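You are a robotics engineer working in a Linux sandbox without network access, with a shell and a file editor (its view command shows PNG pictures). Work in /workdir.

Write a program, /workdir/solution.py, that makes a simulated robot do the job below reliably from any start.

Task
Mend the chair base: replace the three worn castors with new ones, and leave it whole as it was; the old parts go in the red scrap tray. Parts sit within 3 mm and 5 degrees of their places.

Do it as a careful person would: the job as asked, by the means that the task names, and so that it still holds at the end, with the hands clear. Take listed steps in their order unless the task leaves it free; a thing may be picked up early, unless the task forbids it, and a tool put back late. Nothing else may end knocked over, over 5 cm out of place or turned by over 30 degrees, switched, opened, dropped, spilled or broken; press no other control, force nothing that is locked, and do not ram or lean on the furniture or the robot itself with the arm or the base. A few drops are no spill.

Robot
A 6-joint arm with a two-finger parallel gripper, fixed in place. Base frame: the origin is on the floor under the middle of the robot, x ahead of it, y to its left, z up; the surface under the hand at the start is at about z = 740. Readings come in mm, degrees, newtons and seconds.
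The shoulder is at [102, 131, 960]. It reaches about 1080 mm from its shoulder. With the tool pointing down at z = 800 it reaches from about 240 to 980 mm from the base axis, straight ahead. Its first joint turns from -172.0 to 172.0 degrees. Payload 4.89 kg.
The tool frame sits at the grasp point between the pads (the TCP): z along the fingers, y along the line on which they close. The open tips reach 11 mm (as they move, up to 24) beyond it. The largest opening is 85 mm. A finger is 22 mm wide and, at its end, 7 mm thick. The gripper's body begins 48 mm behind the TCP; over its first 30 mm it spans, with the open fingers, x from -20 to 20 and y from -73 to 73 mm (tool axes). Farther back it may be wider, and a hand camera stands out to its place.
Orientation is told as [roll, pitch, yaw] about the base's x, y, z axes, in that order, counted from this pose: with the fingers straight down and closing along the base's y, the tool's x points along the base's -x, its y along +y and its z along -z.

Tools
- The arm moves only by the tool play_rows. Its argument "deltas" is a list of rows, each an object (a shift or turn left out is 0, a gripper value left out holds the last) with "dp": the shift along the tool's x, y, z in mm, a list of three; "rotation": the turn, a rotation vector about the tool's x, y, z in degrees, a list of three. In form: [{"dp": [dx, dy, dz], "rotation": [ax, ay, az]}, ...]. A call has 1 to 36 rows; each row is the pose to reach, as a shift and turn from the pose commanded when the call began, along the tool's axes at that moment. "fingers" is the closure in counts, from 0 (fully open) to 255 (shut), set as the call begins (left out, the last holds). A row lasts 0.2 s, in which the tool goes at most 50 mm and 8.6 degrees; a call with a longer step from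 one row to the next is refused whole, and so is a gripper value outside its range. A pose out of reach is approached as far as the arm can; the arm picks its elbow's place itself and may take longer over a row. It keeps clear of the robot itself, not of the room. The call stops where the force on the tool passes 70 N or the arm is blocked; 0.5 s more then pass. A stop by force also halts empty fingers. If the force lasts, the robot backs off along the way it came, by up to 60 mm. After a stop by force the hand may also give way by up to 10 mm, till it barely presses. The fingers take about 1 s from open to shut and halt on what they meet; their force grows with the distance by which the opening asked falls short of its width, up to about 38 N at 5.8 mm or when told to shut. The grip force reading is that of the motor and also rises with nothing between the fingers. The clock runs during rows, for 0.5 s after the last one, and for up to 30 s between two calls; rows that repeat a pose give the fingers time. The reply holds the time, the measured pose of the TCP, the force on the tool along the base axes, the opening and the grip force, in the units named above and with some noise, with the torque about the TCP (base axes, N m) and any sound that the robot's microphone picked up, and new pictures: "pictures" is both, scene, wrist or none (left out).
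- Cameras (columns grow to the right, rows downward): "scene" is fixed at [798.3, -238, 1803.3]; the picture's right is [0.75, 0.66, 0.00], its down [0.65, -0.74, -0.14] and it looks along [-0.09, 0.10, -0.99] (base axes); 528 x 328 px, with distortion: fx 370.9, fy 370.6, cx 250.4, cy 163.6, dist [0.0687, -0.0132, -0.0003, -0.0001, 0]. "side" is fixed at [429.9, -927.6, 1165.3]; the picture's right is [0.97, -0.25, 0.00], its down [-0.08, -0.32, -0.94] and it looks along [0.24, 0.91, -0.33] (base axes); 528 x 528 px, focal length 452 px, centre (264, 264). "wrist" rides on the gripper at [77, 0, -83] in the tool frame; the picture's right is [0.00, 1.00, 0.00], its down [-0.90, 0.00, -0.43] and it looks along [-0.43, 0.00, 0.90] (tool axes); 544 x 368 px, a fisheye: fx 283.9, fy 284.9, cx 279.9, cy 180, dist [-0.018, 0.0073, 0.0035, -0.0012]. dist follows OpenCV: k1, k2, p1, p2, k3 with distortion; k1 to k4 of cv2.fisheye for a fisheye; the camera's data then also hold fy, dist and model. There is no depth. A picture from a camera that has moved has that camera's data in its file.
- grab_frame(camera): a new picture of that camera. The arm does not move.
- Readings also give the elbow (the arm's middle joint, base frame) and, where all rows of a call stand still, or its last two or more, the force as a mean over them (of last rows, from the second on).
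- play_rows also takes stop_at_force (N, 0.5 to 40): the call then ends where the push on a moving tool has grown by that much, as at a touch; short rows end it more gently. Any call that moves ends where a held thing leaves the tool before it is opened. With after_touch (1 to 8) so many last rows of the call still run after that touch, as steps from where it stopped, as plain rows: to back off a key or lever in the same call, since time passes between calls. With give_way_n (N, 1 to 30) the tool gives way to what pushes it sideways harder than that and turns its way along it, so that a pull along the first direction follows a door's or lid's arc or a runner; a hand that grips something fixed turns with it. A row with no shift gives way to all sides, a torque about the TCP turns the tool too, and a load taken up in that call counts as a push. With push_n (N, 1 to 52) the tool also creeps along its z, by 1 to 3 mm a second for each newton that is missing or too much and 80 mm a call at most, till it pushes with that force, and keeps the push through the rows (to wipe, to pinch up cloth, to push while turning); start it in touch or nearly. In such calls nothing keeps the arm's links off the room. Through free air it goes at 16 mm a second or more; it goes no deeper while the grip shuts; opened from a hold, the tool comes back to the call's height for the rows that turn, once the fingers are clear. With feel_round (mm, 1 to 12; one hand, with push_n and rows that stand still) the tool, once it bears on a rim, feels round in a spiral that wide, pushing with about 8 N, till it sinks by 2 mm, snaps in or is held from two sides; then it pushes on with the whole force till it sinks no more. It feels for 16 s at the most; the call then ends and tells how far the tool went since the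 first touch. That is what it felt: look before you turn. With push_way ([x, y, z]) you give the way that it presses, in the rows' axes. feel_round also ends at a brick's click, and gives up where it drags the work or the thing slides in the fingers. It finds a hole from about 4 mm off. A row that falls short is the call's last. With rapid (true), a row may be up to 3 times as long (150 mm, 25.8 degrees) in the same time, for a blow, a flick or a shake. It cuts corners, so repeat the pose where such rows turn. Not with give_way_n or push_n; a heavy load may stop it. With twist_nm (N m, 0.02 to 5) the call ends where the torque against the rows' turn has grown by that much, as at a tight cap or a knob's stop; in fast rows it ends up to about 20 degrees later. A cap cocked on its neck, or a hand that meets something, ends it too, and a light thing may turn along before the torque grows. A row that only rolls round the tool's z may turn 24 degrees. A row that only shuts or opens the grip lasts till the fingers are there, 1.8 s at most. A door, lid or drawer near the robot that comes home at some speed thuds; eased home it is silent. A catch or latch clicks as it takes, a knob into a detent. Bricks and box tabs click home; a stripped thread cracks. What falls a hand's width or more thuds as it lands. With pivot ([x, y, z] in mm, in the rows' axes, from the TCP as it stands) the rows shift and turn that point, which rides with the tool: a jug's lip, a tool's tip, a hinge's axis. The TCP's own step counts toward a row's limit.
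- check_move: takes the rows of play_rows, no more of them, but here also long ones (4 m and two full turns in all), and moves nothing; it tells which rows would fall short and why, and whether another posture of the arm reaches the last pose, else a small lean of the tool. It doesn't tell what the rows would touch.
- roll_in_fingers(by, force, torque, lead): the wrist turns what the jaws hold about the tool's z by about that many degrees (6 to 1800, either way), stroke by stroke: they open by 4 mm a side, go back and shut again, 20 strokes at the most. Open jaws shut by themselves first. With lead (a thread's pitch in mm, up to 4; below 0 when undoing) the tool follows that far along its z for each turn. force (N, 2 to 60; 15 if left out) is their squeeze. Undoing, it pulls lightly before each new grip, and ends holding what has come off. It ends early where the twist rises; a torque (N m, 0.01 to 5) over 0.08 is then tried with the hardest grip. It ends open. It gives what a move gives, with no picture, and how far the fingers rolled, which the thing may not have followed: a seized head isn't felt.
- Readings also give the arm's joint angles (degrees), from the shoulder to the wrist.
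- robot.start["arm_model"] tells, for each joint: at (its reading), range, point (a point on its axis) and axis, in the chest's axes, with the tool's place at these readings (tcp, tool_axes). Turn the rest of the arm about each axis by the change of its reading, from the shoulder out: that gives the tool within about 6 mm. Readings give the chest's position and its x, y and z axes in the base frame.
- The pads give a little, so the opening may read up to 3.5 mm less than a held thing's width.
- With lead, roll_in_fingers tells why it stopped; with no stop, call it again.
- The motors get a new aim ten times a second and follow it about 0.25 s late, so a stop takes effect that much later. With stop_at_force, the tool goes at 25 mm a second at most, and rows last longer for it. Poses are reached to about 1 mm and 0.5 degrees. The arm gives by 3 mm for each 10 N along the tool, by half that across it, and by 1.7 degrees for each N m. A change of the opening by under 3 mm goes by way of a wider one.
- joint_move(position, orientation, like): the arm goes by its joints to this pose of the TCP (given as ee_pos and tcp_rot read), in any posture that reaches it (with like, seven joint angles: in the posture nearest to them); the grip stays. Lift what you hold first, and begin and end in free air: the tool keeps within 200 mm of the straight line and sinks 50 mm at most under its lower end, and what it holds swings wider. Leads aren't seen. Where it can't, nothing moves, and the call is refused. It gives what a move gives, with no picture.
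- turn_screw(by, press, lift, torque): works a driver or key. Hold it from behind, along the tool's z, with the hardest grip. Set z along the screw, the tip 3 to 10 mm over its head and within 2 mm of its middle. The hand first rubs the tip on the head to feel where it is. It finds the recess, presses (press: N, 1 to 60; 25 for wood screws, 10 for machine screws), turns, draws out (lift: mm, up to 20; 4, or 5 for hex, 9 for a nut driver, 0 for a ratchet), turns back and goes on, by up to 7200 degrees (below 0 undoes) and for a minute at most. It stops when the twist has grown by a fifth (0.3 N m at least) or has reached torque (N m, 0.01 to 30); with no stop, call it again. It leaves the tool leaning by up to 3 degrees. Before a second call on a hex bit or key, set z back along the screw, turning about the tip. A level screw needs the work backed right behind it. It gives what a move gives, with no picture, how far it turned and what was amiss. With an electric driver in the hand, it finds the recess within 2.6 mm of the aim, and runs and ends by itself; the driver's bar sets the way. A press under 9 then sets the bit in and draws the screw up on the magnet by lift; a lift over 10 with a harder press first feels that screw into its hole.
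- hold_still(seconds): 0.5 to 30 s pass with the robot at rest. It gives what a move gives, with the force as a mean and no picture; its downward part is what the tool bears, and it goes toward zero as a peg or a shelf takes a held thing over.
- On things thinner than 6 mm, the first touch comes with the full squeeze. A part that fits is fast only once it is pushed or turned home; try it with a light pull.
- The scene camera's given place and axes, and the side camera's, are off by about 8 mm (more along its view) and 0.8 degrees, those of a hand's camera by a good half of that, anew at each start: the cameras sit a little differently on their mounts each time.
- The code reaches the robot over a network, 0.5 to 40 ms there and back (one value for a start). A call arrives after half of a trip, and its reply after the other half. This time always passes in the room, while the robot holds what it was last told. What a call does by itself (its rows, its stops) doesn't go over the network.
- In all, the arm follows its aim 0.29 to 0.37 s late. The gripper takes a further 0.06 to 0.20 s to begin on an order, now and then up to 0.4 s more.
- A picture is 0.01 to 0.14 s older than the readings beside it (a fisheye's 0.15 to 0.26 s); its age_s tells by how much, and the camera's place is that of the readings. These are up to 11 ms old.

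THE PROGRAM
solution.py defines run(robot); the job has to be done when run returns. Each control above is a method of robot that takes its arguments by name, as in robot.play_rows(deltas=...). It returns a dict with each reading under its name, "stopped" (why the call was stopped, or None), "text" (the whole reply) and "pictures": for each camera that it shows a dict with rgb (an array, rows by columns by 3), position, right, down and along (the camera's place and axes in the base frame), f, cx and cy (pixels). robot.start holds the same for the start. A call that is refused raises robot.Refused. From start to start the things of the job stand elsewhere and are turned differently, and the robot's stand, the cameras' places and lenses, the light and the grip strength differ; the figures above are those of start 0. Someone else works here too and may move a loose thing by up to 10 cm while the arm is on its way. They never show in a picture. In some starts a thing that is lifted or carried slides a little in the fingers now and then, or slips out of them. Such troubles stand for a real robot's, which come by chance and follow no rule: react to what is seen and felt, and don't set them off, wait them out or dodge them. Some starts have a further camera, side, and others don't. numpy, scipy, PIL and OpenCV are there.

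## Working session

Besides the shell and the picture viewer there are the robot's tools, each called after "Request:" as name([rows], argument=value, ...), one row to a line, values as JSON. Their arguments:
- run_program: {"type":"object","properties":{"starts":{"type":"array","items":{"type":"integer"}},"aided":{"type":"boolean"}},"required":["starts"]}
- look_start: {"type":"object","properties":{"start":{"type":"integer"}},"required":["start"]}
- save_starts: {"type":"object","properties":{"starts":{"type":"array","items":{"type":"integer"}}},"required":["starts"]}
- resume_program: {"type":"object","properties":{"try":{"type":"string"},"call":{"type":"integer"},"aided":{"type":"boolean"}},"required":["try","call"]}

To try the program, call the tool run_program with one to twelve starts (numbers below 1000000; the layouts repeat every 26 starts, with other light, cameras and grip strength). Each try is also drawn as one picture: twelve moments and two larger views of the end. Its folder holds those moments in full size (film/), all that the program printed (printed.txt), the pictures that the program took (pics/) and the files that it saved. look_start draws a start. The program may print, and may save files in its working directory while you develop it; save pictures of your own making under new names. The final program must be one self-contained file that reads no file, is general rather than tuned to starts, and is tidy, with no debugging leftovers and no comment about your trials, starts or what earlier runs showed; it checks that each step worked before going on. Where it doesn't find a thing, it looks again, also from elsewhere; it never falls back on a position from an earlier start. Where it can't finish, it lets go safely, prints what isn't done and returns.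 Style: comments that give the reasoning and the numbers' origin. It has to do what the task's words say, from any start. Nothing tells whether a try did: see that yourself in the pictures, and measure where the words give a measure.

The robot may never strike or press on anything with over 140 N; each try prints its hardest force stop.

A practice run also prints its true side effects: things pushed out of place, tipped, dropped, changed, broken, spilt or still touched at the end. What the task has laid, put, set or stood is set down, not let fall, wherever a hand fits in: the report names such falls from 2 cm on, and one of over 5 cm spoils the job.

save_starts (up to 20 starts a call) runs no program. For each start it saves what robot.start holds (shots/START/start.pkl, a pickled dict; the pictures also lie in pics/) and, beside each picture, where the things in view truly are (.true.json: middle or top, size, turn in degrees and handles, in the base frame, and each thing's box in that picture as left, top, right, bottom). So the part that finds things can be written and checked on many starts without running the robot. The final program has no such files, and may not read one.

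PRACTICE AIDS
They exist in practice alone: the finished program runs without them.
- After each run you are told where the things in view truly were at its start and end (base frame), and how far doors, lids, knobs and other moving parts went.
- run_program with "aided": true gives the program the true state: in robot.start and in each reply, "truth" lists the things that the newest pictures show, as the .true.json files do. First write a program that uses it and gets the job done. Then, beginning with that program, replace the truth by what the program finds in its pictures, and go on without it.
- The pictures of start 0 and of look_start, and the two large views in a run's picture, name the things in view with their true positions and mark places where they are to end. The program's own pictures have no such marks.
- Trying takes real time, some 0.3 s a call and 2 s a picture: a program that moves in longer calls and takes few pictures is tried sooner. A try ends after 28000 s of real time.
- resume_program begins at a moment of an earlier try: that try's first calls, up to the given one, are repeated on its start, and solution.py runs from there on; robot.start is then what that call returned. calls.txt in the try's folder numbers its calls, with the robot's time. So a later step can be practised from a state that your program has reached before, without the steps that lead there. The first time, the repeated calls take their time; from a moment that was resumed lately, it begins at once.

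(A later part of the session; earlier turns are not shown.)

```bash
cd /workdir && cat dev/wrap.py dev/lib.py dev/p1.py dev/tr.sh dev/build.sh dev/ed.py; ls runs | tail -30
```

```text
import pickle, time, traceback
np.set_printoptions(precision=1, suppress=True, linewidth=160)
_LOG, _NOTES, _T0, _OUT = [], [], time.time(), open('trace.txt', 'w')
def say(*a): print('[%d %.0fs]' % (len(_LOG) - 1, time.time() - _T0), *a, file=_OUT, flush=True)
def tell(T):
    R = T[:3, :3]; return '%s yaw %.1f tilt %.1f lean %.1f' % ((T[:3, 3] - 17 * R[:, 2]).round(1), bearing(R[:, 0]), np.degrees(np.arccos(np.clip(R[2, 2], -1, 1))), np.degrees(np.arcsin(np.clip(R[2, 1], -1, 1))))
def near(T):
    c = T[:3, 3] - 17 * T[:3, 2]
    ts = [t for t in (_LOG[-1].get('truth') or []) if 'castor' in t['name'] and 'rack' not in t['name'] and 'centre' in t]
    if not ts: return ''
    t = min(ts, key=lambda t: np.linalg.norm(t['centre'] - c)); return '| true d=%s yaw %s tilt %s' % (c - t['centre'], t.get('yaw'), t.get('tilt'))
class Recorder:
    def __init__(s, robot):
        s.r = robot; s.start = robot.start; s.Refused = robot.Refused; _LOG.append(robot.start)
    def __getattr__(s, name):
        def call(**kw):
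            d = getattr(s.r, name)(**kw); d = dict(d); d['asked'] = (name, kw); _LOG.append(d)
            if 'feel_round' in kw: say('   FEEL', [l for l in d['text'].splitlines() if not l.startswith(('t:','ee_','tcp','joint','elbow','chest','grip','grasp','wrist','ft_'))])
            if d.get('stopped') or d.get('heard'): say('   stop:', 'guard' if 'as much as was asked' in str(d.get('stopped')) else d.get('stopped'), '| heard', d.get('heard'), 'at', d.get('ee_pos'), 'F', d.get('ft_force'), 'w', d.get('grip_width'))
            return d
        return call
def state(sc):
    b = lambda x: None if x is None else x.pose.copy()
    return dict(call=len(_LOG) - 1, base=b(sc.base), tray=b(sc.tray), rack=b(sc.rack), castors=[(c.pose.copy(), c.worn) for c in sc.castors], seats=list(sc.seats), bare=sc.bare,
                top=None if sc.top is None else sc.top.corners, mishaps=list(sc.mishaps), taken=sc.taken and sc.taken.worn, mount=sc.arm.mount[0].copy(), held=sc.arm.held, tool=sc.arm.pose, aim=sc.arm.aim, width=sc.arm.width)
def hook(cls, name, after=None):
    f = getattr(cls, name)
    def g(self, *a, **k):
        sc = getattr(self, 'scene', self); st = state(sc); st['name'] = name; st['args'] = [x.pose.copy() if isinstance(x, Body) else x if isinstance(x, np.ndarray) else None for x in a]; _NOTES.append(st)
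        try: r = f(self, *a, **k)
        except Trouble as t:
            say(name, 'TROUBLE', t); raise
        st['after'] = state(sc)
        if after: after(self, st, r, *a, **k)
        return r
    setattr(cls, name, g)
def _loose(sc, st, r, *a):
    say('stock: base', sc.base.place, 'mount', sc.arm.mount[0][:3, 3], 'tray', sc.tray.place, 'top', sc.top.low[:2], sc.top.high[:2], 'rack', sc.rack and sc.rack.place, 'bare', len(sc.bare))
    for c in sc.castors:
        if sc.seat_of(c) is None: say('   ', 'worn' if c.worn else 'new', tell(c.pose))
    say('    seated', [('W' if c.worn else 'N') + '%.1f/%.1f' % apart(c.pose, sc.seat_of(c)) for c in sc.castors if sc.seat_of(c) is not None])
def _lean(T): return np.degrees(np.arccos(-T[2, 2]))
def _plan(j, st, p, c, *a):
    say('plan', c.place, 'none' if p is None else 'c%.1f r%.1f g%.1f w%d/%s lean %.0f>%.0f out%d tilt>%.0f' % (p.cost, p.risk, p.grip.cost, p.grip.width, p.opening, _lean(c.pose @ p.grip.tool), _lean(p.target @ p.grip.tool), len(p.way_out), np.degrees(np.arccos(min(p.target[2, 2], 1)))))
def _held(sc, st, r):
    c = sc.taken
    D = sc.arm.held @ inverse(st['held']); say('in hand: shift', sc.arm.held[:3, 3] - st['held'][:3, 3], 'turn', turn_of(D[:3, :3]), 'tip', apply(sc.arm.held, STEM_TIP) - apply(st['held'], STEM_TIP), tell(c.pose), near(c.pose))
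hook(Scene, 'take_stock', _loose); hook(Scene, 'find_loose'); hook(Job, 'plan_new', _plan); hook(Job, 'plan_worn', _plan); hook(Job, 'deliver'); hook(Job, 'stays', lambda j, st, r: say('stays', r, j.arm.force)); hook(Scene, 'measure_held', _held); hook(Scene, 'confirm_tray')
hook(Scene, 'measure', lambda sc, st, r, c: say('measured', len(r), tell(c.pose), near(c.pose)))
hook(Scene, 'confirm', lambda sc, st, r, c, v: say('confirmed', tell(c.pose), near(c.pose)))
hook(Job, 'take', lambda j, st, r, c, p, v: say('taken', 'worn' if c.worn else 'new', 'c%.1f g%.1f' % (p.cost, p.grip.cost), 'w', j.arm.width, 'lean %.0f' % _lean(j.arm.pose)))
hook(Job, 'let_go', lambda j, st, r, *a: say('let go', tell(st['tool'] @ st['held'])))
hook(Job, 'drag', lambda j, st, r, c, d, v: say('dragged', d.pull, 'open', d.opening, 'lean %.0f' % _lean(d.tool), 'expect', tell(c.pose))); hook(Job, 'insert'); hook(Job, 'set_down')
for _n in ('check_seats',):
    if hasattr(Scene, _n): hook(Scene, _n)
_run = run
def run(robot):
    try: _run(Recorder(robot))
    except Exception: say(traceback.format_exc()); print(traceback.format_exc()[-600:])
    finally:
        say('end, robot time', [d['t'] for d in _LOG if 't' in d][-1], 'pictures', sum(bool(d.get('pictures')) for d in _LOG))
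        pickle.dump(_LOG, open('log.pkl', 'wb')); pickle.dump(_NOTES, open('notes.pkl', 'wb'))
import glob as _g, sys, pickle, time, json
sys.path.insert(0,'/workdir/dev')
for _f in sorted(_g.glob('/workdir/src/s[0-9]*.py')): exec(compile(open(_f).read(),_f,'exec'))
from sheet import sheet,gam
np.set_printoptions(precision=2,suppress=True,linewidth=160)
def tcp(d): return pose(d['ee_pos'],Rotation.from_euler('xyz',d['tcp_rot'],degrees=True).as_matrix()@Arm.DOWN)
def draw(v,solids,others=(),s=2,im=None,reach=2):
    if im is None: im=cv2.resize(gam(np.asarray(v.lens['rgb'])[:,:,::-1]),None,fx=s,fy=s,interpolation=cv2.INTER_CUBIC)
    p,n,t=outline(v,solids,others)
    if len(p):
        off,cl=edges(v,p,n,t,reach)
        for q,o,c in zip(v.pixels(p),off,cl): cv2.circle(im,(int((q[0]+.5)*s),int((q[1]+.5)*s)),1 if s>1.5 else 0,(0,255,0) if abs(o)<1 and c>.15 else (0,0,255),-1)
    return im
class Fake:
    class Refused(Exception): pass
    def __init__(s,start): s.start=start
def shot(i): return pickle.load(open(f'/workdir/shots/{i}/start.pkl','rb'))
def load(run):
    L=pickle.load(open(f'/workdir/runs/{run}/log.pkl','rb')); arm=Arm(Fake(L[0])); V=[]
    for n,d in enumerate(L[1:],1):
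        if 'ee_pos' in d: arm.read(d)
        elif 'wrist' in d.get('pictures',{}):
            v=View(d['pictures']['wrist'],arm.mount,placed(finger_shapes(round(arm.width))+PALM,arm.pose)); v.tool=arm.pose; v.width=arm.width; v.truth=d.get('truth'); v.call=n; V.append(v)
    return L,arm,V
def tell(T):
    R=T[:3,:3]; return '%s yaw %.0f tilt %.1f lean %.0f'%((T[:3,3]-16.5*R[:,2]).round(1),bearing(R[:,0]),np.degrees(np.arccos(R[2,2])),np.degrees(np.arcsin(R[2,1])))
def latest(start): return sorted(_g.glob(f'/workdir/runs/*_start{start}'))[-1].split('/')[-1]
def notes(run): return pickle.load(open(f'/workdir/runs/{run}/log.pkl','rb')),pickle.load(open(f'/workdir/runs/{run}/notes.pkl','rb'))
def restore(L,st):
    arm=Arm(Fake(L[0])); sc=Scene(arm); arm.mount[0]=st['mount']; arm.held=st['held']; arm.pose=st['tool']; arm.aim=st['aim']; arm.width=st['width']
    sc.base=Body(st['base'],BASE_SHAPE); sc.tray=None if st['tray'] is None else Body(st['tray'],TRAY_SHAPE,TRAY_BULK); sc.rack=None if st['rack'] is None else Body(st['rack'],RACK_SHAPE)
    sc.castors=[Body(T,WORN_SHAPE if w else NEW_SHAPE,CASTOR_BULK) for T,w in st['castors']]; sc.seats=st['seats']; sc.bare=st['bare']; sc.worn_count=3; sc.mishaps=st.get('mishaps',[])
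    if st.get('top') is not None: sc.top=Solid(st['top'])
    if st.get('held') is not None: sc.taken=Body(st['tool']@st['held'],WORN_SHAPE if st.get('taken') else NEW_SHAPE,CASTOR_BULK)
    return sc
def view_at(L,n,sc,held=None):
    d=next(d for d in L[n::-1] if 'ee_pos' in d); T=tcp(d)
    v=View(L[n]['pictures']['wrist'],sc.arm.mount,placed(finger_shapes(round(d['grip_width']))+PALM+([] if held is None else placed(CASTOR_BULK,held)),T)); v.tool=T; v.width=d['grip_width']; v.truth=L[n].get('truth'); v.call=n
    v.white=table_colour(v,sc.base); return v
def views_between(L,a,b,sc,held=None): return [view_at(L,n,sc,held) for n in range(a+1,b+1) if 'wrist' in (L[n].get('pictures') or {})]
from lib import *
import glob
def truth_scene(i,sign=1):
    T={}
    for f in glob.glob(f'/workdir/shots/{i}/pics/*.true.json'):
        for t in json.load(open(f))['things']:
            if 'centre' in t: T[(t['name'],tuple(t['centre']))]=t
    arm=Arm(Fake(shot(i))); sc=Scene(arm)
    seated=[t for t in T.values() if t['name'] in('castor','worn castor') and t['centre'][2]>840]
    hub=np.mean([t['centre'] for t in seated],0)+18*heading(seated[0]['yaw']); hub[2]=740
    d=np.array(seated[0]['centre'])+18*heading(seated[0]['yaw'])-hub
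    sc.base=Body(pose(hub,turn(bearing(d)*Z)),BASE_SHAPE)
    for t in seated: sc.castors.append(Body(pose(np.array(t['centre'])+17.5*Z,turn(t['yaw']*Z)),WORN_SHAPE if 'worn' in t['name'] else NEW_SHAPE,CASTOR_BULK))
    sc.seats=[c.pose for c in sc.castors]
    for t in T.values():
        if t['name']=='red scrap tray': sc.tray=Body(pose((*t['centre'][:2],740),turn(t['yaw']*Z)),TRAY_SHAPE,TRAY_BULK)
        if t['name']=='castor rack': sc.rack=Body(pose((*t['centre'][:2],740),turn((t['yaw']+90)*Z)),RACK_SHAPE)
        if t['name']=='castor' and t['centre'][2]<840:
            if t['tilt']==90: R=lying(0,t['yaw'],90*sign)
            elif t['tilt']==43: R=lying(40.8,t['yaw']+sign*13.4,16*sign); R=turn((t['yaw']-bearing(R[:,0]))*Z)@R
            else: R=lying(t['tilt'],t['yaw']+(180 if t['tilt']>90 else 0))
            sc.castors.append(Body(pose(np.array(t['centre'])+16.5*R[:,2]+.7*Z,R),NEW_SHAPE,CASTOR_BULK))
    v=View(shot(i)['pictures']['scene']); v.white=table_colour(v,sc.base); hid=sc.base.solids(); gr=plane(hub,660,6,740); top=Solid(box([-350,350],[-500,500],[-900,900])).at(pose(hub))
    if sc.tray is None: sc.tray=find_block([v],gr,top,hid,is_red,TRAY,TRAY_SHAPE,TRAY_BULK)
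    if sc.rack is None: sc.rack=find_block([v],gr,top,hid,is_wood,RACK,RACK_SHAPE,None)
    g=plane((0,0),420,24,0).reshape(-1,3); g=g[(abs(g[:,1])<220)&(g[:,0]<350)]
    sc.bare=apply(pose(hub,turn(seated[0]['yaw']*Z)),g)
    sc.top=Solid(box([-295,328],[-410,610],[-900,900])).at(pose(hub,turn((seated[0]['yaw']+90)*Z)))
    return sc
def lean(T): return np.degrees(np.arccos(-T[2,2]))
def say(c,p): return 'none' if p is None else 'c%.1f w%d/%d lean %.0f>%.0f out%d tilt>%.0f'%(p.cost,p.grip.width,p.opening,lean(c.pose@p.grip.tool),lean(p.target@p.grip.tool),len(p.way_out),np.degrees(np.arccos(p.target[2,2])))
def job_for(sc):
    j=Job(Fake(sc.arm.robot.start)); j.arm=sc.arm; j.scene=sc; return j
if __name__=='__main__':
  for i in map(int,sys.argv[2:]):
    sc=truth_scene(i,int(sys.argv[1])); j=job_for(sc); t0=time.time()
    sc.castors=[c for c in sc.castors if not c.worn]; print(i)
    for step in range(9):
        loose=[c for c in sc.castors if not c.worn and sc.seat_of(c) is None]
        if not loose: break
        t0=time.time(); c=j.most_urgent(loose); p=j.plan_new(c)
        if not p: print('    STUCK',[(np.degrees(np.arccos(c.pose[2,2])).round(),c.place.round()) for c in loose]); break
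        if p.cost>1.2 or p.target[2,2]<.99: print('    tilt %3.0f r %3.0f:'%(np.degrees(np.arccos(c.pose[2,2])),np.linalg.norm((c.place-sc.base.place)[:2])),say(c,p),'g%.1f'%p.grip.cost,'%.1fs'%(time.time()-t0),flush=True)
        c.pose=p.target
#!/bin/bash
for r in "$@"; do echo "== $r"; grep -v "stop: guard | heard None" /workdir/runs/$r/trace.txt | grep -v "heard pop" | cut -c1-230; done
#!/bin/bash
# build.sh [extra dev file appended]
cd /workdir; cat src/s[0-9]*.py $1 > solution.py
import sys
class F:
    def __init__(s,name):
        import glob
        s.p=(glob.glob(f'/workdir/src/{name}*.py') or [f'/workdir/dev/{name}.py'])[0]; s.s=open(s.p).read()
    def sub(s,a,b):
        assert s.s.count(a)==1,(s.s.count(a),a); s.s=s.s.replace(a,b); s.save(); return s
    def cut(s,a,b,new):
        i=s.s.index(a); j=s.s.index(b,i) if b else len(s.s); s.s=s.s[:i]+new+s.s[j:]; s.save(); return s
    def save(s): open(s.p,'w').write(s.s)
013_start5
013_start6
013_start8
013_start9
014_start1
014_start2
014_start4
014_start5
014_start6
014_start8
015_start1
015_start10
015_start11
015_start12
015_start4
015_start6
015_start7
015_start9
016_start10
016_start15
016_start16
016_start17
016_start18
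016_start19
016_start20
016_start21
016_start22
016_start23
016_start24
016_start25
```

```bash
cd /workdir && cat src/s2_view.py src/s4_find.py
```

```text
# ---------------------------------------------------------------- pictures

class View:
    """A picture with its camera. mount is the hand camera's correction, shared by all its views."""

    def __init__(self, picture, mount=None, hand=()):
        self.rgb = cv2.GaussianBlur(np.asarray(picture['rgb'], np.float32), (0, 0), 0.7)
        self.lens = picture
        u, _, v = np.linalg.svd(np.column_stack([picture[k] for k in ('right', 'down', 'along')]))
        self.told = pose(picture['position'], u @ v)
        self.mount = [np.eye(4)] if mount is None else mount
        self.hand = list(hand)
        # The brightest channel keeps the tray and the wood apart from black, the blue one from grey.
        self.bright = self.rgb.max(2)
        self.channels = np.dstack([self.bright, self.rgb[..., 2]])
        self.level = float(np.percentile(self.bright, 75))
        self.white = self.level * np.array([1, 0.95, 0.84])     # the table's colour, until it is measured

    def roughness(self):
        """From 0 on the smooth table, grain and soft shadows included, to 1 among sharp edges."""
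        soft = cv2.GaussianBlur(self.rgb[..., 2], (0, 0), 0.7)
        bend = abs(soft - cv2.GaussianBlur(soft, (0, 0), 1.6)) / self.level
        return cv2.GaussianBlur(np.clip(bend / 0.012 - 0.3, 0, 1), (0, 0), 1.5)

    @property
    def pose(self):
        return self.told @ self.mount[0]

    @property
    def eye(self):
        return self.pose[:3, 3]

    def pixels(self, points, camera=None):
        T = self.pose if camera is None else camera
        q = (np.asarray(points, float) - T[:3, 3]) @ T[:3, :3]
        k = self.lens.get('dist', np.zeros(5))
        if self.lens.get('model') == 'fisheye':
            r = np.hypot(q[..., 0], q[..., 1]) + 1e-9
            t = np.minimum(np.arctan2(r, q[..., 2]), 1.4)
            t = t * (1 + t ** 2 * (k[0] + t ** 2 * (k[1] + t ** 2 * (k[2] + t ** 2 * k[3]))))
            x, y = t * q[..., 0] / r, t * q[..., 1] / r
        else:
            depth = np.maximum(q[..., 2], 1.0)
            x, y = np.clip(q[..., 0] / depth, -1.5, 1.5), np.clip(q[..., 1] / depth, -1.5, 1.5)
            r2 = x * x + y * y
            s = 1 + r2 * (k[0] + r2 * (k[1] + r2 * k[4]))
            x, y = (x * s + 2 * k[2] * x * y + k[3] * (r2 + 2 * x * x),
                    y * s + 2 * k[3] * x * y + k[2] * (r2 + 2 * y * y))
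        return np.stack([self.lens['f'] * x + self.lens['cx'],
                         self.lens.get('fy', self.lens['f']) * y + self.lens['cy']], -1)

    def inside(self, uv, border=3):
        h, w = self.bright.shape
        ok = (uv[..., 0] > border) & (uv[..., 0] < w - 1 - border)
        ok &= (uv[..., 1] > border) & (uv[..., 1] < h - 1 - border)
        if self.lens.get('model') == 'fisheye':
            # The corners lie outside the lens's image circle, and the palm fills the lowest rows.
            ok &= uv[..., 1] < h - 12
            ok &= np.hypot(uv[..., 0] - self.lens['cx'], uv[..., 1] - self.lens['cy']) < self.lens['f']
        return ok

    def sample(self, image, uv):
        shape = uv.shape[:-1]
        flat = uv.reshape(-1, 2).astype(np.float32)
        n = len(flat)
        flat = np.concatenate([flat, np.zeros((512 - n % 512, 2), np.float32)]).reshape(-1, 512, 2)
        out = cv2.remap(image, flat, None, cv2.INTER_LINEAR, borderMode=cv2.BORDER_REPLICATE)
        return out.reshape((-1,) + image.shape[2:])[:n].reshape(shape + image.shape[2:])

    def sees(self, points, solids=()):
        """Which points lie in the picture with neither the hand nor one of the solids before them."""
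        flat = points.reshape(-1, 3)
        ok = self.inside(self.pixels(flat))
        to = flat[ok] - self.eye
        ok[ok] = first_hit(self.hand + list(solids), self.eye, unit(to)) > np.linalg.norm(to, axis=1)
        return ok.reshape(points.shape[:-1])


def outline(view, solids, others, spacing=3.0):
    """Points on the solids' outlines that ought to show as edges, with outward normals and tones.

    A point is left out where something hides it, or where black lies before black.
    """
    eye = view.eye
    points, outwards, owners = [], [], []
    for n, solid in enumerate(solids):
        ahead = unit(solid.middle - eye)
        to = solid.corners - eye
        depth = to @ ahead
        if solid.tone is None or depth.min() < 10:
            continue
        first = unit(np.cross(ahead, X if abs(ahead[0]) < 0.8 else Y))
        flat = to @ np.column_stack([first, np.cross(ahead, first)]) / depth[:, None] * view.lens['f']
        ring = cv2.convexHull(flat.astype(np.float32), returnPoints=False).ravel()
        after = np.roll(ring, -1)
        length = np.linalg.norm(flat[after] - flat[ring], axis=1)
        ends = np.cumsum(length)
        marks = np.arange(spacing / 2, ends[-1], spacing)
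        side = np.searchsorted(ends, marks)
        share = 1 - (ends[side] - marks) / length[side]
        a, b = solid.corners[ring[side]], solid.corners[after[side]]
        p = a + (b - a) * share[:, None]
        out = unit(np.cross(b - a, p - eye))
        points.append(p)
        outwards.append(out * np.sign(out @ (eye - solid.corners.mean(0)))[:, None])
        owners.append(np.full(len(p), n))
    if not points:
        return np.zeros((0, 3)), np.zeros((0, 2)), np.zeros(0, int)
    p, out, owner = np.concatenate(points), np.concatenate(outwards), np.concatenate(owners)
    keep = view.inside(view.pixels(p))
    p, out, owner = p[keep], out[keep], owner[keep]
    far = np.linalg.norm(p - eye, axis=1)
    tone = np.array([s.tone or 0 for s in solids])[owner]
    # The sight line is tested 1.5 pixels outside the outline, where the edge's bright side is read.
    rays = unit(p + out * (1.5 * far / view.lens['f'])[:, None] - eye)
    keep = np.ones(len(p), bool)
    for solid in list(solids) + list(others) + view.hand:
        hit = solid.entry(eye, rays)
        keep &= hit > far + 2
        if solid.tone != Solid.PALE:
            keep &= ~(np.isfinite(hit) & (tone != Solid.PALE) & ((tone == Solid.WARM) | (solid.tone != Solid.WARM)))
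    p, out, tone, far = p[keep], out[keep], tone[keep], far[keep]
    along = view.pixels(p + np.cross(out, unit(p - eye))) - view.pixels(p)
    normal = unit(along[:, ::-1] * (1, -1))
    normal *= np.sign(((view.pixels(p + out) - view.pixels(p)) * normal).sum(1))[:, None]
    return p, normal, tone


def edges(view, points, normals, tones, reach):
    """For each outline point: how many pixels outwards the picture's edge lies, and how clear it is."""
    steps = np.arange(-reach - 1, reach + 1.01, 0.5)
    uv = view.pixels(points)[:, None] + steps[:, None] * normals[:, None]
    line = view.sample(view.channels, uv)
    line = np.where((tones == Solid.DARK)[:, None], line[..., 0], line[..., 1])
    slope = (line[:, 2:] - line[:, :-2]) / view.level
    slope = np.where((tones == Solid.PALE)[:, None], abs(slope), slope)
    steps = steps[1:-1]
    peak = (slope[:, 1:-1] >= slope[:, :-2]) & (slope[:, 1:-1] > slope[:, 2:]) & (slope[:, 1:-1] > 0.012)
    merit = np.where(peak, np.sqrt(abs(slope[:, 1:-1])) * np.exp(-0.7 * (steps[1:-1] / reach) ** 2), 0)
    best, rows = merit.argmax(1) + 1, np.arange(len(points))
    a, b, c = slope[rows, best - 1], slope[rows, best], slope[rows, best + 1]
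    offset = steps[best] + 0.25 * np.clip((a - c) / np.minimum(a - 2 * b + c, -1e-6), -1, 1)
    # A rise of a tenth of the table's brightness within a pixel is a fully clear edge.
    return offset, np.where(merit.max(1) > 0, np.clip(b / 0.1, 0, 1), 0.0)


class Body:
    """A thing with a pose, a shape to look for and a bulk to keep clear of."""

    def __init__(self, T, shape, bulk=None):
        self.pose, self.shape, self.bulk = T, shape, shape if bulk is None else bulk

    @property
    def place(self):
        return self.pose[:3, 3]

    @property
    def worn(self):
        return self.shape is WORN_SHAPE

    def solids(self):
        return placed(self.shape, self.pose)

    def obstacles(self):
        return placed(self.bulk, self.pose)


# How far a fit may move a body, as standard deviations of shift (x, y, z) and turn (x, y, z).
FREE = np.array([20, 20, 20, 30, 30, 30.0])
UPRIGHT = np.array([20, 20, 20, 0.01, 0.01, 30])
ON_TABLE = np.array([20, 20, 0.01, 0.01, 0.01, 30])
IN_HAND = np.array([5, 1, 5, 0.3, 8, 0.3])         # tool axes: it can only slide along the pads
MOUNT_PLAY = np.array([5, 5, 5, 0.5, 0.5, 0.5])      # the task's figure for the hand camera


def fit(bodies, views, others, reaches, play=FREE, calibrate=False, axes=np.eye(3)):
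    """Moves the bodies until their outlines lie on the pictures' edges, searching ever closer by.

    play counts along the given axes. With calibrate, the hand camera's mount is fitted as well.
    """
    count = 6 * (len(bodies) + 1)
    prior = 1 / np.concatenate([np.tile(play, len(bodies)), MOUNT_PLAY * (1 if calibrate else 1e-4)]) ** 2
    moved = np.zeros(count)
    for reach in reaches:
        solids = [b.solids() for b in bodies]
        rows, offsets, weights = [], [], []
        for n, body in enumerate(bodies):
            around = list(others) + [s for m, group in enumerate(solids) if m != n for s in group]
            for view in views:
                p, normal, tone = outline(view, solids[n], around)
                if len(p) == 0:
                    continue
                offset, clear = edges(view, p, normal, tone, reach)
                uv, camera = view.pixels(p), view.pose
                gain = np.column_stack([((view.pixels(p + 0.1 * e) - uv) * normal).sum(1) * 10 for e in (X, Y, Z)])
                row = np.zeros((len(p), count))
                row[:, 6 * n:6 * n + 3] = gain @ axes
                row[:, 6 * n + 3:6 * n + 6] = np.radians(np.cross(p - body.place, gain)) @ axes
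                row[:, -6:-3] = -gain @ camera[:3, :3]
                row[:, -3:] = -np.radians(np.cross(p - camera[:3, 3], gain)) @ camera[:3, :3]
                rows.append(row)
                offsets.append(offset)
                weights.append(clear)
        if not rows:
            return
        J, offset, clear = np.concatenate(rows), np.concatenate(offsets), np.concatenate(weights)
        step = np.zeros(count)
        for scale in (1.0, 0.5, 0.3, 0.25, 0.25):
            # Cauchy weights shed the edges of other things; a wide search counts as a rough one.
            w = clear / (1 + ((offset - J @ step) / (scale * reach)) ** 2) * (2 / reach) ** 2
            step = np.linalg.solve(J.T @ (J * w[:, None]) + np.diag(prior), J.T @ (w * offset) - prior * moved)
        moved += step
        for n, body in enumerate(bodies):
            body.pose = nudged(body.pose, (step[6 * n:6 * n + 6].reshape(2, 3) @ axes.T).ravel())
        if calibrate:
            views[0].mount[0] = views[0].mount[0] @ pose(step[-6:-3], turn(step[-3:]))


def support(body, views, others, within=1.2):
    """The share of a body's visible outline that the pictures bear out, and the points counted."""
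    good = total = 0
    solids = body.solids()
    for view in views:
        p, normal, tone = outline(view, solids, others)
        if len(p):
            offset, clear = edges(view, p, normal, tone, within + 1)
            # Grey on a grey table never makes a strong edge, so less is asked of it.
            clear = np.minimum(clear * np.where(tone == Solid.PALE, 3, 1.5), 1)
            good += (clear * np.exp(-0.5 * (offset / within) ** 2)).sum()
            total += len(p)
    return good / max(total, 1), total


# ---------------------------------------------------------------- finding things

def plane(middle, half, step, height):
    """A square grid of points at a height; rows run along y."""
    offsets = np.arange(-half, half + 0.1, step)
    x, y = np.meshgrid(middle[0] + offsets, middle[1] + offsets)
    return np.stack([x, y, np.full_like(x, height)], -1)


def best_matches(evidence, grid, step, size, stencil, angles, count=1):
    """The poses at which stencil(x, y), turned by one of the angles, best matches a map of evidence."""
    local = plane((0, 0), step * np.ceil(size / step), step, 0)
    scores = []
    for angle in angles:
        q = local @ turn(angle * Z)
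        kernel = stencil(q[..., 0], q[..., 1]).astype(np.float32)
        kernel = np.maximum(kernel, 0) / kernel[kernel > 0].sum() - np.minimum(kernel, 0) / kernel[kernel < 0].sum()
        scores.append(cv2.filter2D(evidence.astype(np.float32), -1, kernel, borderType=cv2.BORDER_REPLICATE))
    scores = np.array(scores)
    found = []
    for _ in range(count):
        k, row, column = np.unravel_index(scores.argmax(), scores.shape)
        found.append((scores[k, row, column], pose(grid[row, column], turn(angles[k] * Z))))
        scores[:, np.linalg.norm(grid - grid[row, column], axis=-1) < 100] = -1
    return found


def find_star(view, middle, half, table, count=1):
    """Likely poses of the chair base: five dark legs with brighter ground beside them."""
    def legs(x, y):
        radius = np.hypot(x, y)
        aside = abs(radius * np.sin(np.radians((np.degrees(np.arctan2(y, x)) + 36) % 72 - 36)))
        return ((aside < 12) * 1.0 - ((aside > 30) & (aside < 50))) * ((radius > 70) & (radius < 215))

    grid = plane(middle, half, 6, table + 80)
    dark = 1 - np.clip(view.sample(view.bright, view.pixels(grid)) / view.level, 0.3, 0.9)
    dark[~view.sees(grid)] = 0.3
    return [(score, shifted(T, -80 * Z)) for score, T in
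            best_matches(dark, grid, 6, 215, legs, np.arange(0, 72, 3), count)]


def is_red(rgb):
    return (rgb[..., 1] < 0.5 * rgb[..., 0]) & (rgb[..., 0] > 0.2)


def is_wood(rgb):
    red, green, blue = np.moveaxis(rgb, -1, 0)
    return (red > 0.6) & (green > 0.58 * red) & (green < 0.87 * red) & (blue < 0.68 * red)


def is_bare(rgb):
    """Table, in the light or in a soft shadow."""
    return (rgb.min(-1) > 0.82 * rgb.max(-1)) & (rgb.max(-1) > 0.5)


def table_colour(view, base):
    """The table's colour in this picture, read between the legs; it takes out the colour cast."""
    ring = apply(base.pose, [r * heading(a) for r in range(110, 330, 20) for a in range(0, 360, 8)])
    rgb = view.sample(view.rgb, view.pixels(ring[view.sees(ring, base.solids())]))
    rgb = rgb[(rgb.min(1) > 0.62 * rgb.max(1)) & (rgb.max(1) > 0.6 * view.level)]
    return np.median(rgb, 0) if len(rgb) > 20 else view.white


def colour_map(views, grid, test, hiding):
    """For each grid point: the share of the views in which it passes the test, and how many saw it."""
    passed, seen = np.zeros(grid.shape[:-1]), np.zeros(grid.shape[:-1])
    for view in views:
        ok = view.sees(grid, hiding)
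        passed += ok & test(view.sample(view.rgb, view.pixels(grid)) / view.white)
        seen += ok
    return passed / np.maximum(seen, 1), seen


def find_top(views, hub, hiding):
    """The space over the table: the rectangle round the hub at whose sides the bare ends most sharply."""
    grid = plane(hub, 720, 6, hub[2])
< truncated lines 313-321 >
...w, column] > 0).sum(1), 1)
        # A side that meets a grey wall shows no rim; it is put at the end of the search.
        rim = np.argmax(np.append(bare[3:-3] < 0.25, True)) + 2
        sides.append((radii[rim], bare[rim - 2] - bare[rim + 2]))
    rims, drops = np.reshape(np.transpose(sides), (2, 4, 90))
    angle = drops.sum(0).argmax()
    ahead, left, behind, right = rims[:, angle]
    return Solid(box([-behind, ahead], [-right, left], [-900, 900])).at(pose(hub, turn(angle * Z)))


def find_block(views, grid, top, hiding, test, size, shape, bulk):
    """The tray or the rack, by its colour and size; None if nothing fits. The grid lies on the table."""
    def slab(x, y):
        beyond = np.maximum(abs(x) - size[0], abs(y) - size[1])
        return (beyond < 0) * 1.0 - ((beyond > 8) & (beyond < 30))

    share = colour_map(views, grid + size[2] * Z, test, hiding)[0] * (top.distance(grid) < 40)
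    tries = [(0, None)]
    for score, T in best_matches(share ** 2, grid, 6, size[0] + 45, slab, np.arange(0, 180, 4), 2):
        # The match may be a centimetre off, and a fit may then catch on the rim's inner edge.
        for start in (0 * X, 9 * Y, -9 * Y, 9 * X, -9 * X):
            if score > 0.25 and best_of(tries)[0] < 0.7:
                body = Body(T @ pose(start), shape, bulk)
                fit([body], views, hiding, (8, 6, 4, 3, 2), ON_TABLE)
                tries.append((support(body, views, hiding, 2)[0], body))
    share, body = best_of(tries)
    return body if share > 0.4 else None


def darkness(view, points, solids):
    """1 where the picture is black as a new castor, -1 where clearly not, 0 where it cannot tell.

    Lit black plastic has up to 60 % of the table's brightness, as a shadow has, but it is bluer.
    """
    flat = points.reshape(-1, 3)
    rgb = view.sample(view.rgb, view.pixels(flat)) / view.white
    dark = np.clip((0.55 - rgb.max(1) - 6 * np.clip(rgb[:, 0] - rgb[:, 2], -0.02, 0.1)) / 0.15, -1, 1)
    ok = view.sees(flat, [s for s in solids if s.tone in (Solid.PALE, Solid.WARM)])
    ok[ok] = np.isinf(first_hit([s for s in solids if s.tone in (Solid.DARK, None)], view.eye,
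                                unit(flat[ok] - view.eye)))
    return (dark * ok).reshape(points.shape[:-1]), ok.reshape(points.shape[:-1])


def greyness(view, points, solids):
    """As darkness, for a worn castor: it is all that is neither smooth like the table, nor red, nor wood."""
    flat = points.reshape(-1, 3)
    uv = view.pixels(flat)
    rgb = view.sample(view.rgb, uv) / view.white
    grey = np.where(is_red(rgb) | is_wood(rgb), -1, 2 * view.sample(view.roughness, uv) - 0.5)
    ok = view.sees(flat, solids)
    # The outlines of other things behind it are rough too, but red does not count anyway.
    ok[ok] = np.isinf(first_hit([s for s in solids if s.tone != Solid.WARM], view.eye, unit(flat[ok] - view.eye)))
    return (grey * ok).reshape(points.shape[:-1]), ok.reshape(points.shape[:-1])


def spots(shape, views, grid, top, solids):
    """Places, likeliest first, that look like such a castor from all sides without a known reason."""
    grids = np.array([grid + height * Z for height in (28, 56)])     # a castor's middle on table and rack
    disc = cv2.getStructuringElement(cv2.MORPH_ELLIPSE, (9, 9)).astype(np.float32)
    votes = np.zeros(grids.shape[:-1])
    over = top.distance(grid) < 40
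    for view in views:
        for k, level in enumerate(grids):
            value, known = np.zeros((2,) + over.shape)
            value[over], known[over] = (darkness if shape is NEW_SHAPE else greyness)(view, level[over], solids)
            if shape is WORN_SHAPE:
                # The floor is rough as well, so only what is seen against the table counts.
                behind = view.eye + (level - view.eye) * (view.eye[2] - grid[0, 0, 2]) / (view.eye[2] - level[0, 0, 2])
                value *= cv2.erode(known * (top.distance(behind) < -5), np.ones((3, 3)))
            share = cv2.filter2D(value, -1, disc / disc.sum())
            votes[k] += np.minimum(share, 2 * share)
    votes *= top.distance(grid) < 10
    while votes.max() > 0.45:
        spot = grids[np.unravel_index(votes.argmax(), votes.shape)]
        votes[np.linalg.norm((grids - spot)[..., :2], axis=-1) < 42] = 0
        yield spot


def lying(tilt, yaw, lean=0.0):
    """The axes of a castor rolled by tilt from stem-down; with no lean its axle is level."""
    return turn(yaw * Z) @ turn(lean * X) @ turn(-tilt * Y)


@functools.lru_cache(maxsize=None)
def attitudes():
    """Attitudes to try, finely those in which a castor rests, and its origin's height in each."""
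    rests = [(tilt, 0) for tilt in (12, *RESTS, 95, 175)] + [(40, 16), (40, -16), (0, 90), (0, -90)]
    turns = [lying(tilt, yaw, lean) for tilt, lean in rests for yaw in range(0, 360, 10)]
    turns += [lying(tilt, yaw, lean) for lean in (-60, -30, 0, 30, 60)
              for yaw in range(0, 360, 30) for tilt in range(0, 360, 30)]
    turns = np.array(turns)
    return turns, 1 - (CASTOR_SKIN @ turns[:, 2].T).min(0)


CELL, SHADOW, SLIDE = 2.0, 48, 18   # mm a cell; cells across a castor's shadow; cells it is slid each way


def patch(view, middle, size):
    """The points of a square of cells through middle that faces the camera, and its axes."""
    ahead = unit(middle - view.eye)
    first = unit(np.cross(ahead, X if abs(ahead[0]) < 0.8 else Y))
    axes = np.column_stack([first, np.cross(ahead, first), ahead])
    offsets = (np.arange(size) - size // 2) * CELL
    return middle + offsets[None, :, None] * axes[:, 0] + offsets[:, None, None] * axes[:, 1], axes


def shadows(view, middle, axes, turns, parts=BLACK_PARTS):
    """Parts of a castor (its black ones if left out), at middle in each attitude, drawn on such a square."""
    masks = np.zeros((len(turns), SHADOW, SHADOW), np.uint8)
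    far = np.linalg.norm(middle - view.eye)
    for solid in parts:
        q = solid.corners @ (axes.T @ turns).transpose(0, 2, 1)
        # OpenCV fills half a cell beyond the corners that it is given.
        flat = q[..., :2] * far / (far + q[..., 2:]) / CELL
        flat -= 0.5 * unit(flat - flat.mean(1, keepdims=True))
        for mask, corners in zip(masks, (16 * (flat + SHADOW // 2)).astype(np.int32)):
            cv2.fillConvexPoly(mask, cv2.convexHull(corners), 255, cv2.LINE_AA, 4)
    return masks.astype(np.float32) / 255


def blackness(T, views, solids):
    """How black the pictures are where a castor at T would be, from -1 (not at all) to 1."""
    gained = possible = 0
    for view in views:
        points, axes = patch(view, T[:3, 3], SHADOW)
        (dark, known), mask = darkness(view, points, solids), shadows(view, T[:3, 3], axes, T[None, :3, :3])[0]
        gained += (dark * mask).sum()
        possible += (known * mask).sum()
    return gained / max(possible, 150)


def grain(image, full):
    """Which way edges run, whichever side is brighter: the doubled angle's cosine and sine, faded below full."""
    down, across = np.gradient(image, axis=(-2, -1))
    return np.array([across ** 2 - down ** 2, 2 * across * down]) / (across ** 2 + down ** 2 + full ** 2)


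def clues(shape, view, spot, turns, solids):
    """Pairs of a map round the spot and a stencil for each attitude, whose product is high at the true pose."""
    points, axes = patch(view, spot, SHADOW + 2 * SLIDE)
    value, known = (darkness if shape is NEW_SHAPE else greyness)(view, points, solids)
    known = cv2.erode(known.astype(np.uint8), np.ones((3, 3)))
    bright, blue = np.moveaxis(view.sample(view.channels, view.pixels(points)) / view.level, -1, 0)
    if shape is WORN_SHAPE:
        masks = shadows(view, spot, axes, turns, shape)
        return axes, [(0.1 * value, masks), *zip(known * grain(blue, 0.02), grain(masks, 0.3))]
    # Black gets brighter outwards, and the flow across an outline is the sum of the divergence within.
    slope = np.array(np.gradient(bright))
    slope *= known / np.hypot(np.hypot(*slope), 0.08)
    flow = np.gradient(slope[0], axis=0) + np.gradient(slope[1], axis=1)
    return axes, [(value + 15 * flow, shadows(view, spot, axes, turns))]


def guesses(shape, spot, views, solids, table, count):
    """Castor poses near a spot that fit the pictures best; no two of them alike."""
    turns, heights = attitudes()
    steps = np.arange(-22, 23, 2.0)
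    # It lies on the table, or higher up where the rack or the tray bears it.
    moves = box(steps, steps, (0, 5, 11, 19, 28))
    rise = table + heights - spot[2]
    total = np.zeros((len(turns), len(moves)), np.float32)
    for view in views:
        axes, pairs = clues(shape, view, spot, turns, solids)
        scores = sum(stencils.reshape(len(turns), -1) @ np.lib.stride_tricks.sliding_window_view(
            clue.astype(np.float32), (SHADOW, SHADOW)).reshape(-1, SHADOW ** 2).T for clue, stencils in pairs)
        column, row = (np.clip(np.round((moves @ axes[:, k] + rise[:, None] * axes[2, k]) / CELL).astype(np.int32),
                               -SLIDE, SLIDE) + SLIDE for k in (0, 1))
        total += np.take_along_axis(scores, row * (2 * SLIDE + 1) + column, 1)
    found = []
    for k in np.argsort(-total.max(1)):
        T = pose(spot + moves[total[k].argmax()] + rise[k] * Z, turns[k])
        if all(apart(T, other)[1] > 30 for other in found):
            found.append(T)
            if len(found) == count:
                break
    return found


def yellowness(castor, views, solids):
    """How yellow the pictures are on a worn castor's thread and stem, which tell its ends apart; 0 to 1."""
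    marks = apply(castor.pose, np.concatenate([lathe([(25, -3.5), (25, 3.5)], axis=1, sides=12, arc=(25, 170)),
                                               lathe([(5.6, -40), (5.6, -47), (5.6, -54)], about=(STEM_X, 0, 0), sides=6)]))
    rgb = np.concatenate([v.sample(v.rgb, v.pixels(marks[v.sees(marks, solids + castor.solids())])) / v.white
                          for v in views])
    return ((rgb[:, 2] < 0.85 * rgb[:, 1]) & ~is_red(rgb)).sum() / max(len(rgb), 8)


def merit(castor, views, solids, table):
    """How well the pictures bear a castor out, from 0 to 1; a right pose gets 0.7 or more."""
    black = blackness(castor.pose, views, solids)
    colour = np.clip(0.7 + 1.5 * (-black if castor.worn else black), 0, 1)
    if castor.worn:
        colour *= 0.8 + 0.3 * yellowness(castor, views, solids)
    sunk = max(table - 3 - apply(castor.pose, CASTOR_SKIN)[:, 2].min(), 0)
    return support(castor, views, solids)[0] * colour * np.exp(-sunk / 5)


def in_line(solids, views, spot):
    """The solids that lie near a sight line to the spot."""
    return [s for s in solids if any(
        np.linalg.norm(np.cross(s.middle - v.eye, unit(spot - v.eye))) < s.radius + 120 for v in views)]


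def fitted(shape, T, views, solids, table):
    """The merit of a castor fitted from T on, and that castor."""
    castor = Body(T, shape, CASTOR_BULK)
    fit([castor], views, solids, (5, 4, 3, 2, 2))
    return merit(castor, views, solids, table), castor


def find_castor(shape, spot, views, solids, table, known=None):
    """The castor that best explains the pictures near a spot, with its merit. A known pose has a head start."""
    solids = in_line(solids, views, spot)
    found = []
    if known is not None:
        worth, castor = fitted(shape, known, views, solids, table)
        found.append((worth + 0.05 * (worth > 0.55), castor))
    if not found or found[0][0] < 0.8:
        found += [fitted(shape, T, views, solids, table) for T in guesses(shape, spot, views, solids, table, 8)]
        # A fit may have stuck halfway, so the best one is begun once more.
        found.append(fitted(shape, best_of(found)[1].pose, views, solids, table))
    return best_of(found)


def twin(T):
    """Wheels and hood look the same after this half turn; only web, neck and stem change sides."""
    return T @ pose(axes=turn(180 * Z))


def stem_merit(castor, views, solids):
    """What speaks for the side that these are on. Stray edges bear out up to 45 % of any outline."""
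    share, count = support(Body(castor.pose, castor.shape[:3]), views, solids + castor.solids()[3:], 1.5)
    return 0.006 * (share - 0.45) * count


def either_way(castor, views, solids, table):
    """The likelier of a castor and its twin, and its lead in merit."""
    solids = in_line(solids, views, castor.place)
    both = [fitted(castor.shape, T, views, solids, table) for T in (castor.pose, twin(castor.pose))]
    both = [(worth + stem_merit(seen, views, solids), seen) for worth, seen in both]
    return abs(both[0][0] - both[1][0]), best_of(both)[1]


def find_seated(place, views, others, rises=(0,)):
    """The castor, black or grey, whose stem stands at place (at its axle's height); None if there is none."""
    # Whichever way it faces, its wheels cover the stem's axis.
    dark, known = np.sum([darkness(view, place + box(*[(-4, 4)] * 3), others) for view in views], axis=(0, 2))
    shape = NEW_SHAPE if dark > 0.2 * known else WORN_SHAPE
    tries = [Body(pose(place + rise * Z, turn(yaw * Z)) @ pose(-STEM_X * X), shape, CASTOR_BULK)
             for rise in rises for yaw in range(0, 360, 15)]
    near = [s for s in others if np.linalg.norm(s.middle - place) < s.radius + 120]
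    castor = max(tries, key=lambda c: support(c, views, near, 2.5)[0])
    fit([castor], views, others, (4, 3, 2), UPRIGHT)
    return castor if support(castor, views, others)[0] > 0.45 else None


def find_held(shape, was, view, tool, others):
    """How well the picture shows a held castor that was taken to be at a pose, and where it is.

    Between the pads it can only slide and swivel. All such moves are scored by how steeply the
    picture changes across the outline, and the best few are fitted; small moves are preferred.
    """
    axes = tool[:3, :3]
    slides = box(np.arange(-16, 16.1, 1), (-0.8, 0, 0.8), np.arange(-16, 16.1, 1.6)) @ axes.T
    soft = cv2.GaussianBlur(view.channels, (0, 0), 1.0) / view.level
    slopes = np.dstack(np.gradient(soft, axis=(1, 0)))
    tries = []
    for swivel in range(-28, 29, 4):
        T = nudged(was, np.r_[0, 0, 0, swivel * axes[:, 1]])
        p, normal, tone = outline(view, placed(shape, T), others, 5.0)
        if len(p) > 20:
            slope = view.sample(slopes, view.pixels(p + slides[:, None]))
            across = slope[..., :2] * normal[:, :1] + slope[..., 2:] * normal[:, 1:]
            across = np.where(tone == Solid.DARK, across[..., 0], abs(across[..., 1]))
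            score = (np.tanh(across / 0.04) - 0.15).sum(1)
            tries.append((score.max(), shifted(T, slides[score.argmax()])))
    found = []
    for T in [was] + [T for _, T in sorted(tries, key=lambda pair: -pair[0])[:6]]:
        castor = Body(T, shape)
        fit([castor], [view], others, (3, 2, 2), IN_HAND, axes=axes)
        found.append((support(castor, [view], others)[0] - np.dot(apart(castor.pose, was), (0.004, 0.007)), castor))
    return best_of(found)
```

```bash
cd /workdir && dev/tr.sh 016_start24 | grep -E "plan|let go|TROUBLE|dragged" | sed -n 1,50p | cut -c1-170; grep -c dragged runs/016_*/trace.txt
```

```text
[20 291s] plan [682.2 111.7 879.6] c1.5 r0.1 g0.1 w46/66 lean 10>32 out1 tilt>42
[38 372s] let go [657.7  69.3 765.5] yaw 18.5 tilt 42.2 lean -0.1
[42 393s] plan [ 515.3 -117.   879.4] c1.2 r0.3 g0.1 w46/66 lean 40>2 out1 tilt>42
[60 464s] let go [537.6  46.3 766.7] yaw 63.2 tilt 42.4 lean -0.2
[64 483s] plan [ 681.6 -345.3  879.2] c0.8 r0.2 g0.1 w46/66 lean 30>12 out1 tilt>42
[83 572s] let go [592.6  17.  766.5] yaw 108.1 tilt 42.5 lean -0.1
[87 584s] plan [ 583.8 -325.4  797.5] c0.2 r0.1 g0.1 w46/66 lean 2>10 out1 tilt>0
[87 590s] plan [ 791.4 -406.3  765.6] c3.5 r0.4 g0.1 w46/66 lean 26>49 out1 tilt>71
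[87 593s] plan [ 657.5 -510.1  763.1] c4.6 r0.7 g0.6 w60/80 lean 1>0 out1 tilt>90
[91 613s] plan [ 583.4 -325.4  797.5] c0.2 r0.1 g0.1 w46/66 lean 2>10 out1 tilt>0
[111 676s] let go [681.3 111.1 862.1] yaw -90.4 tilt 0.4 lean -0.1
[111 680s] plan [ 791.4 -406.3  765.6] c3.4 r0.4 g0.1 w46/66 lean 26>49 out1 tilt>71
[111 683s] plan [ 657.5 -510.1  763.1] c4.7 r0.7 g0.6 w60/80 lean 1>0 out1 tilt>90
[116 706s] plan [ 791.1 -407.   765.3] c3.5 r0.4 g0.1 w46/66 lean 26>49 out1 tilt>71
[134 778s] let go [637.8 268.4 765.9] yaw 30.2 tilt 70.9 lean -0.0
[134 785s] plan [ 657.5 -510.1  763.1] c5.1 r0.7 g0.6 w60/80 lean 1>0 out1 tilt>90
[134 789s] plan [623.9 260.3 771.4] c0.7 r0.2 g0.1 w46/66 lean 21>50 out1 tilt>0
[139 810s] plan [622.6 259.1 769.9] c0.7 r0.2 g0.1 w46/66 lean 21>50 out1 tilt>0
[149 838s] deliver TROUBLE a castor slipped out of the fingers
[159 887s] plan [ 657.2 -510.5  763.6] c4.9 r0.7 g0.6 w60/80 lean 1>0 out1 tilt>90
[159 891s] plan [648.1 275.8 774.5] c1.0 r0.8 g0.1 w46/66 lean 20>30 out1 tilt>0
[163 920s] plan [648.1 275.5 774.7] c0.8 r0.6 g0.1 w46/66 lean 19>30 out1 tilt>0
[187 999s] let go [ 515.1 -121.9  867.1] yaw -90.5 tilt 2.2 lean -2.1
[191 1013s] plan [ 657.3 -510.8  763.7] c6.2 r0.7 g0.6 w60/80 lean 0>0 out1 tilt>90
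[208 1073s] let go [550.3 195.9 764.5] yaw -179.9 tilt 90.1 lean 89.5
[213 1089s] plan [550.6 213.6 763.3] c5.0 r0.7 g0.6 w60/80 lean 1>0 out1 tilt>90
[230 1139s] let go [567.8 203.9 764.7] yaw -119.9 tilt 90.4 lean 89.6
[234 1154s] plan [552.9 212.7 763.1] c5.0 r0.7 g0.6 w60/80 lean 0>0 out1 tilt>90
[250 1217s] let go [553.2 195.8 764.1] yaw -179.7 tilt 90.2 lean 89.6
[254 1242s] plan [553.1 213.4 763.2] c5.0 r0.7 g0.6 w60/80 lean 1>0 out1 tilt>90
[270 1300s] let go [568.3 203.5 764.5] yaw -119.9 tilt 90.3 lean 89.7
[274 1314s] plan [553.3 212.6 763.1] c5.0 r0.7 g0.6 w60/80 lean 0>0 out1 tilt>90
[290 1371s] let go [552.9 194.7 764.5] yaw -179.9 tilt 90.1 lean 89.4
[294 1384s] plan [552.8 212.3 763.1] c5.0 r0.7 g0.6 w60/80 lean 1>0 out1 tilt>90
[310 1435s] let go [567.2 203.6 764.3] yaw -120.1 tilt 90.3 lean 89.7
[314 1447s] plan [551.7 212.2 763.3] c5.0 r0.7 g0.6 w60/80 lean 1>0 out1 tilt>90
[323 1472s] take TROUBLE a castor slipped out of the fingers
[338 1532s] plan [540.2 244.8 763.5] c5.0 r0.7 g0.6 w60/80 lean 1>0 out1 tilt>90
[354 1587s] let go [560.7 198.4 774.3] yaw -150.2 tilt 90.0 lean 90.0
[358 1601s] plan [552.8 218.7 763. ] c5.0 r0.7 g0.6 w60/80 lean 0>0 out1 tilt>90
[374 1653s] let go [566.  204.8 764.4] yaw -120.1 tilt 90.0 lean 89.7
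[378 1665s] plan [551.4 214.2 762.9] c5.0 r0.7 g0.6 w60/80 lean 1>0 out1 tilt>90
[394 1717s] let go [550.7 196.  764.8] yaw 180.0 tilt 89.7 lean 89.7
[398 1729s] plan [550.5 213.2 763. ] c5.0 r0.7 g0.6 w60/80 lean 1>0 out1 tilt>90
[414 1784s] let go [566.7 203.9 764.2] yaw -119.8 tilt 89.9 lean 89.8
[418 1797s] plan [551.7 213.1 763. ] c5.0 r0.7 g0.6 w60/80 lean 0>0 out1 tilt>90
[434 1853s] let go [552.3 195.9 763.9] yaw 180.0 tilt 89.6 lean 89.6
[438 1865s] plan [551.9 213.5 762.7] c5.0 r0.7 g0.6 w60/80 lean 0>0 out1 tilt>90
[454 1920s] let go [566.3 203.8 764. ] yaw -120.0 tilt 89.7 lean 89.7
[458 1934s] plan [551.2 213.6 763.1] c5.0 r0.7 g0.6 w60/80 lean 1>0 out1 tilt>90
runs/016_start10/trace.txt:2
runs/016_start15/trace.txt:0
runs/016_start16/trace.txt:0
runs/016_start17/trace.txt:0
runs/016_start18/trace.txt:0
runs/016_start19/trace.txt:0
runs/016_start20/trace.txt:1
runs/016_start21/trace.txt:0
runs/016_start22/trace.txt:0
runs/016_start23/trace.txt:1
runs/016_start24/trace.txt:0
runs/016_start25/trace.txt:1
```

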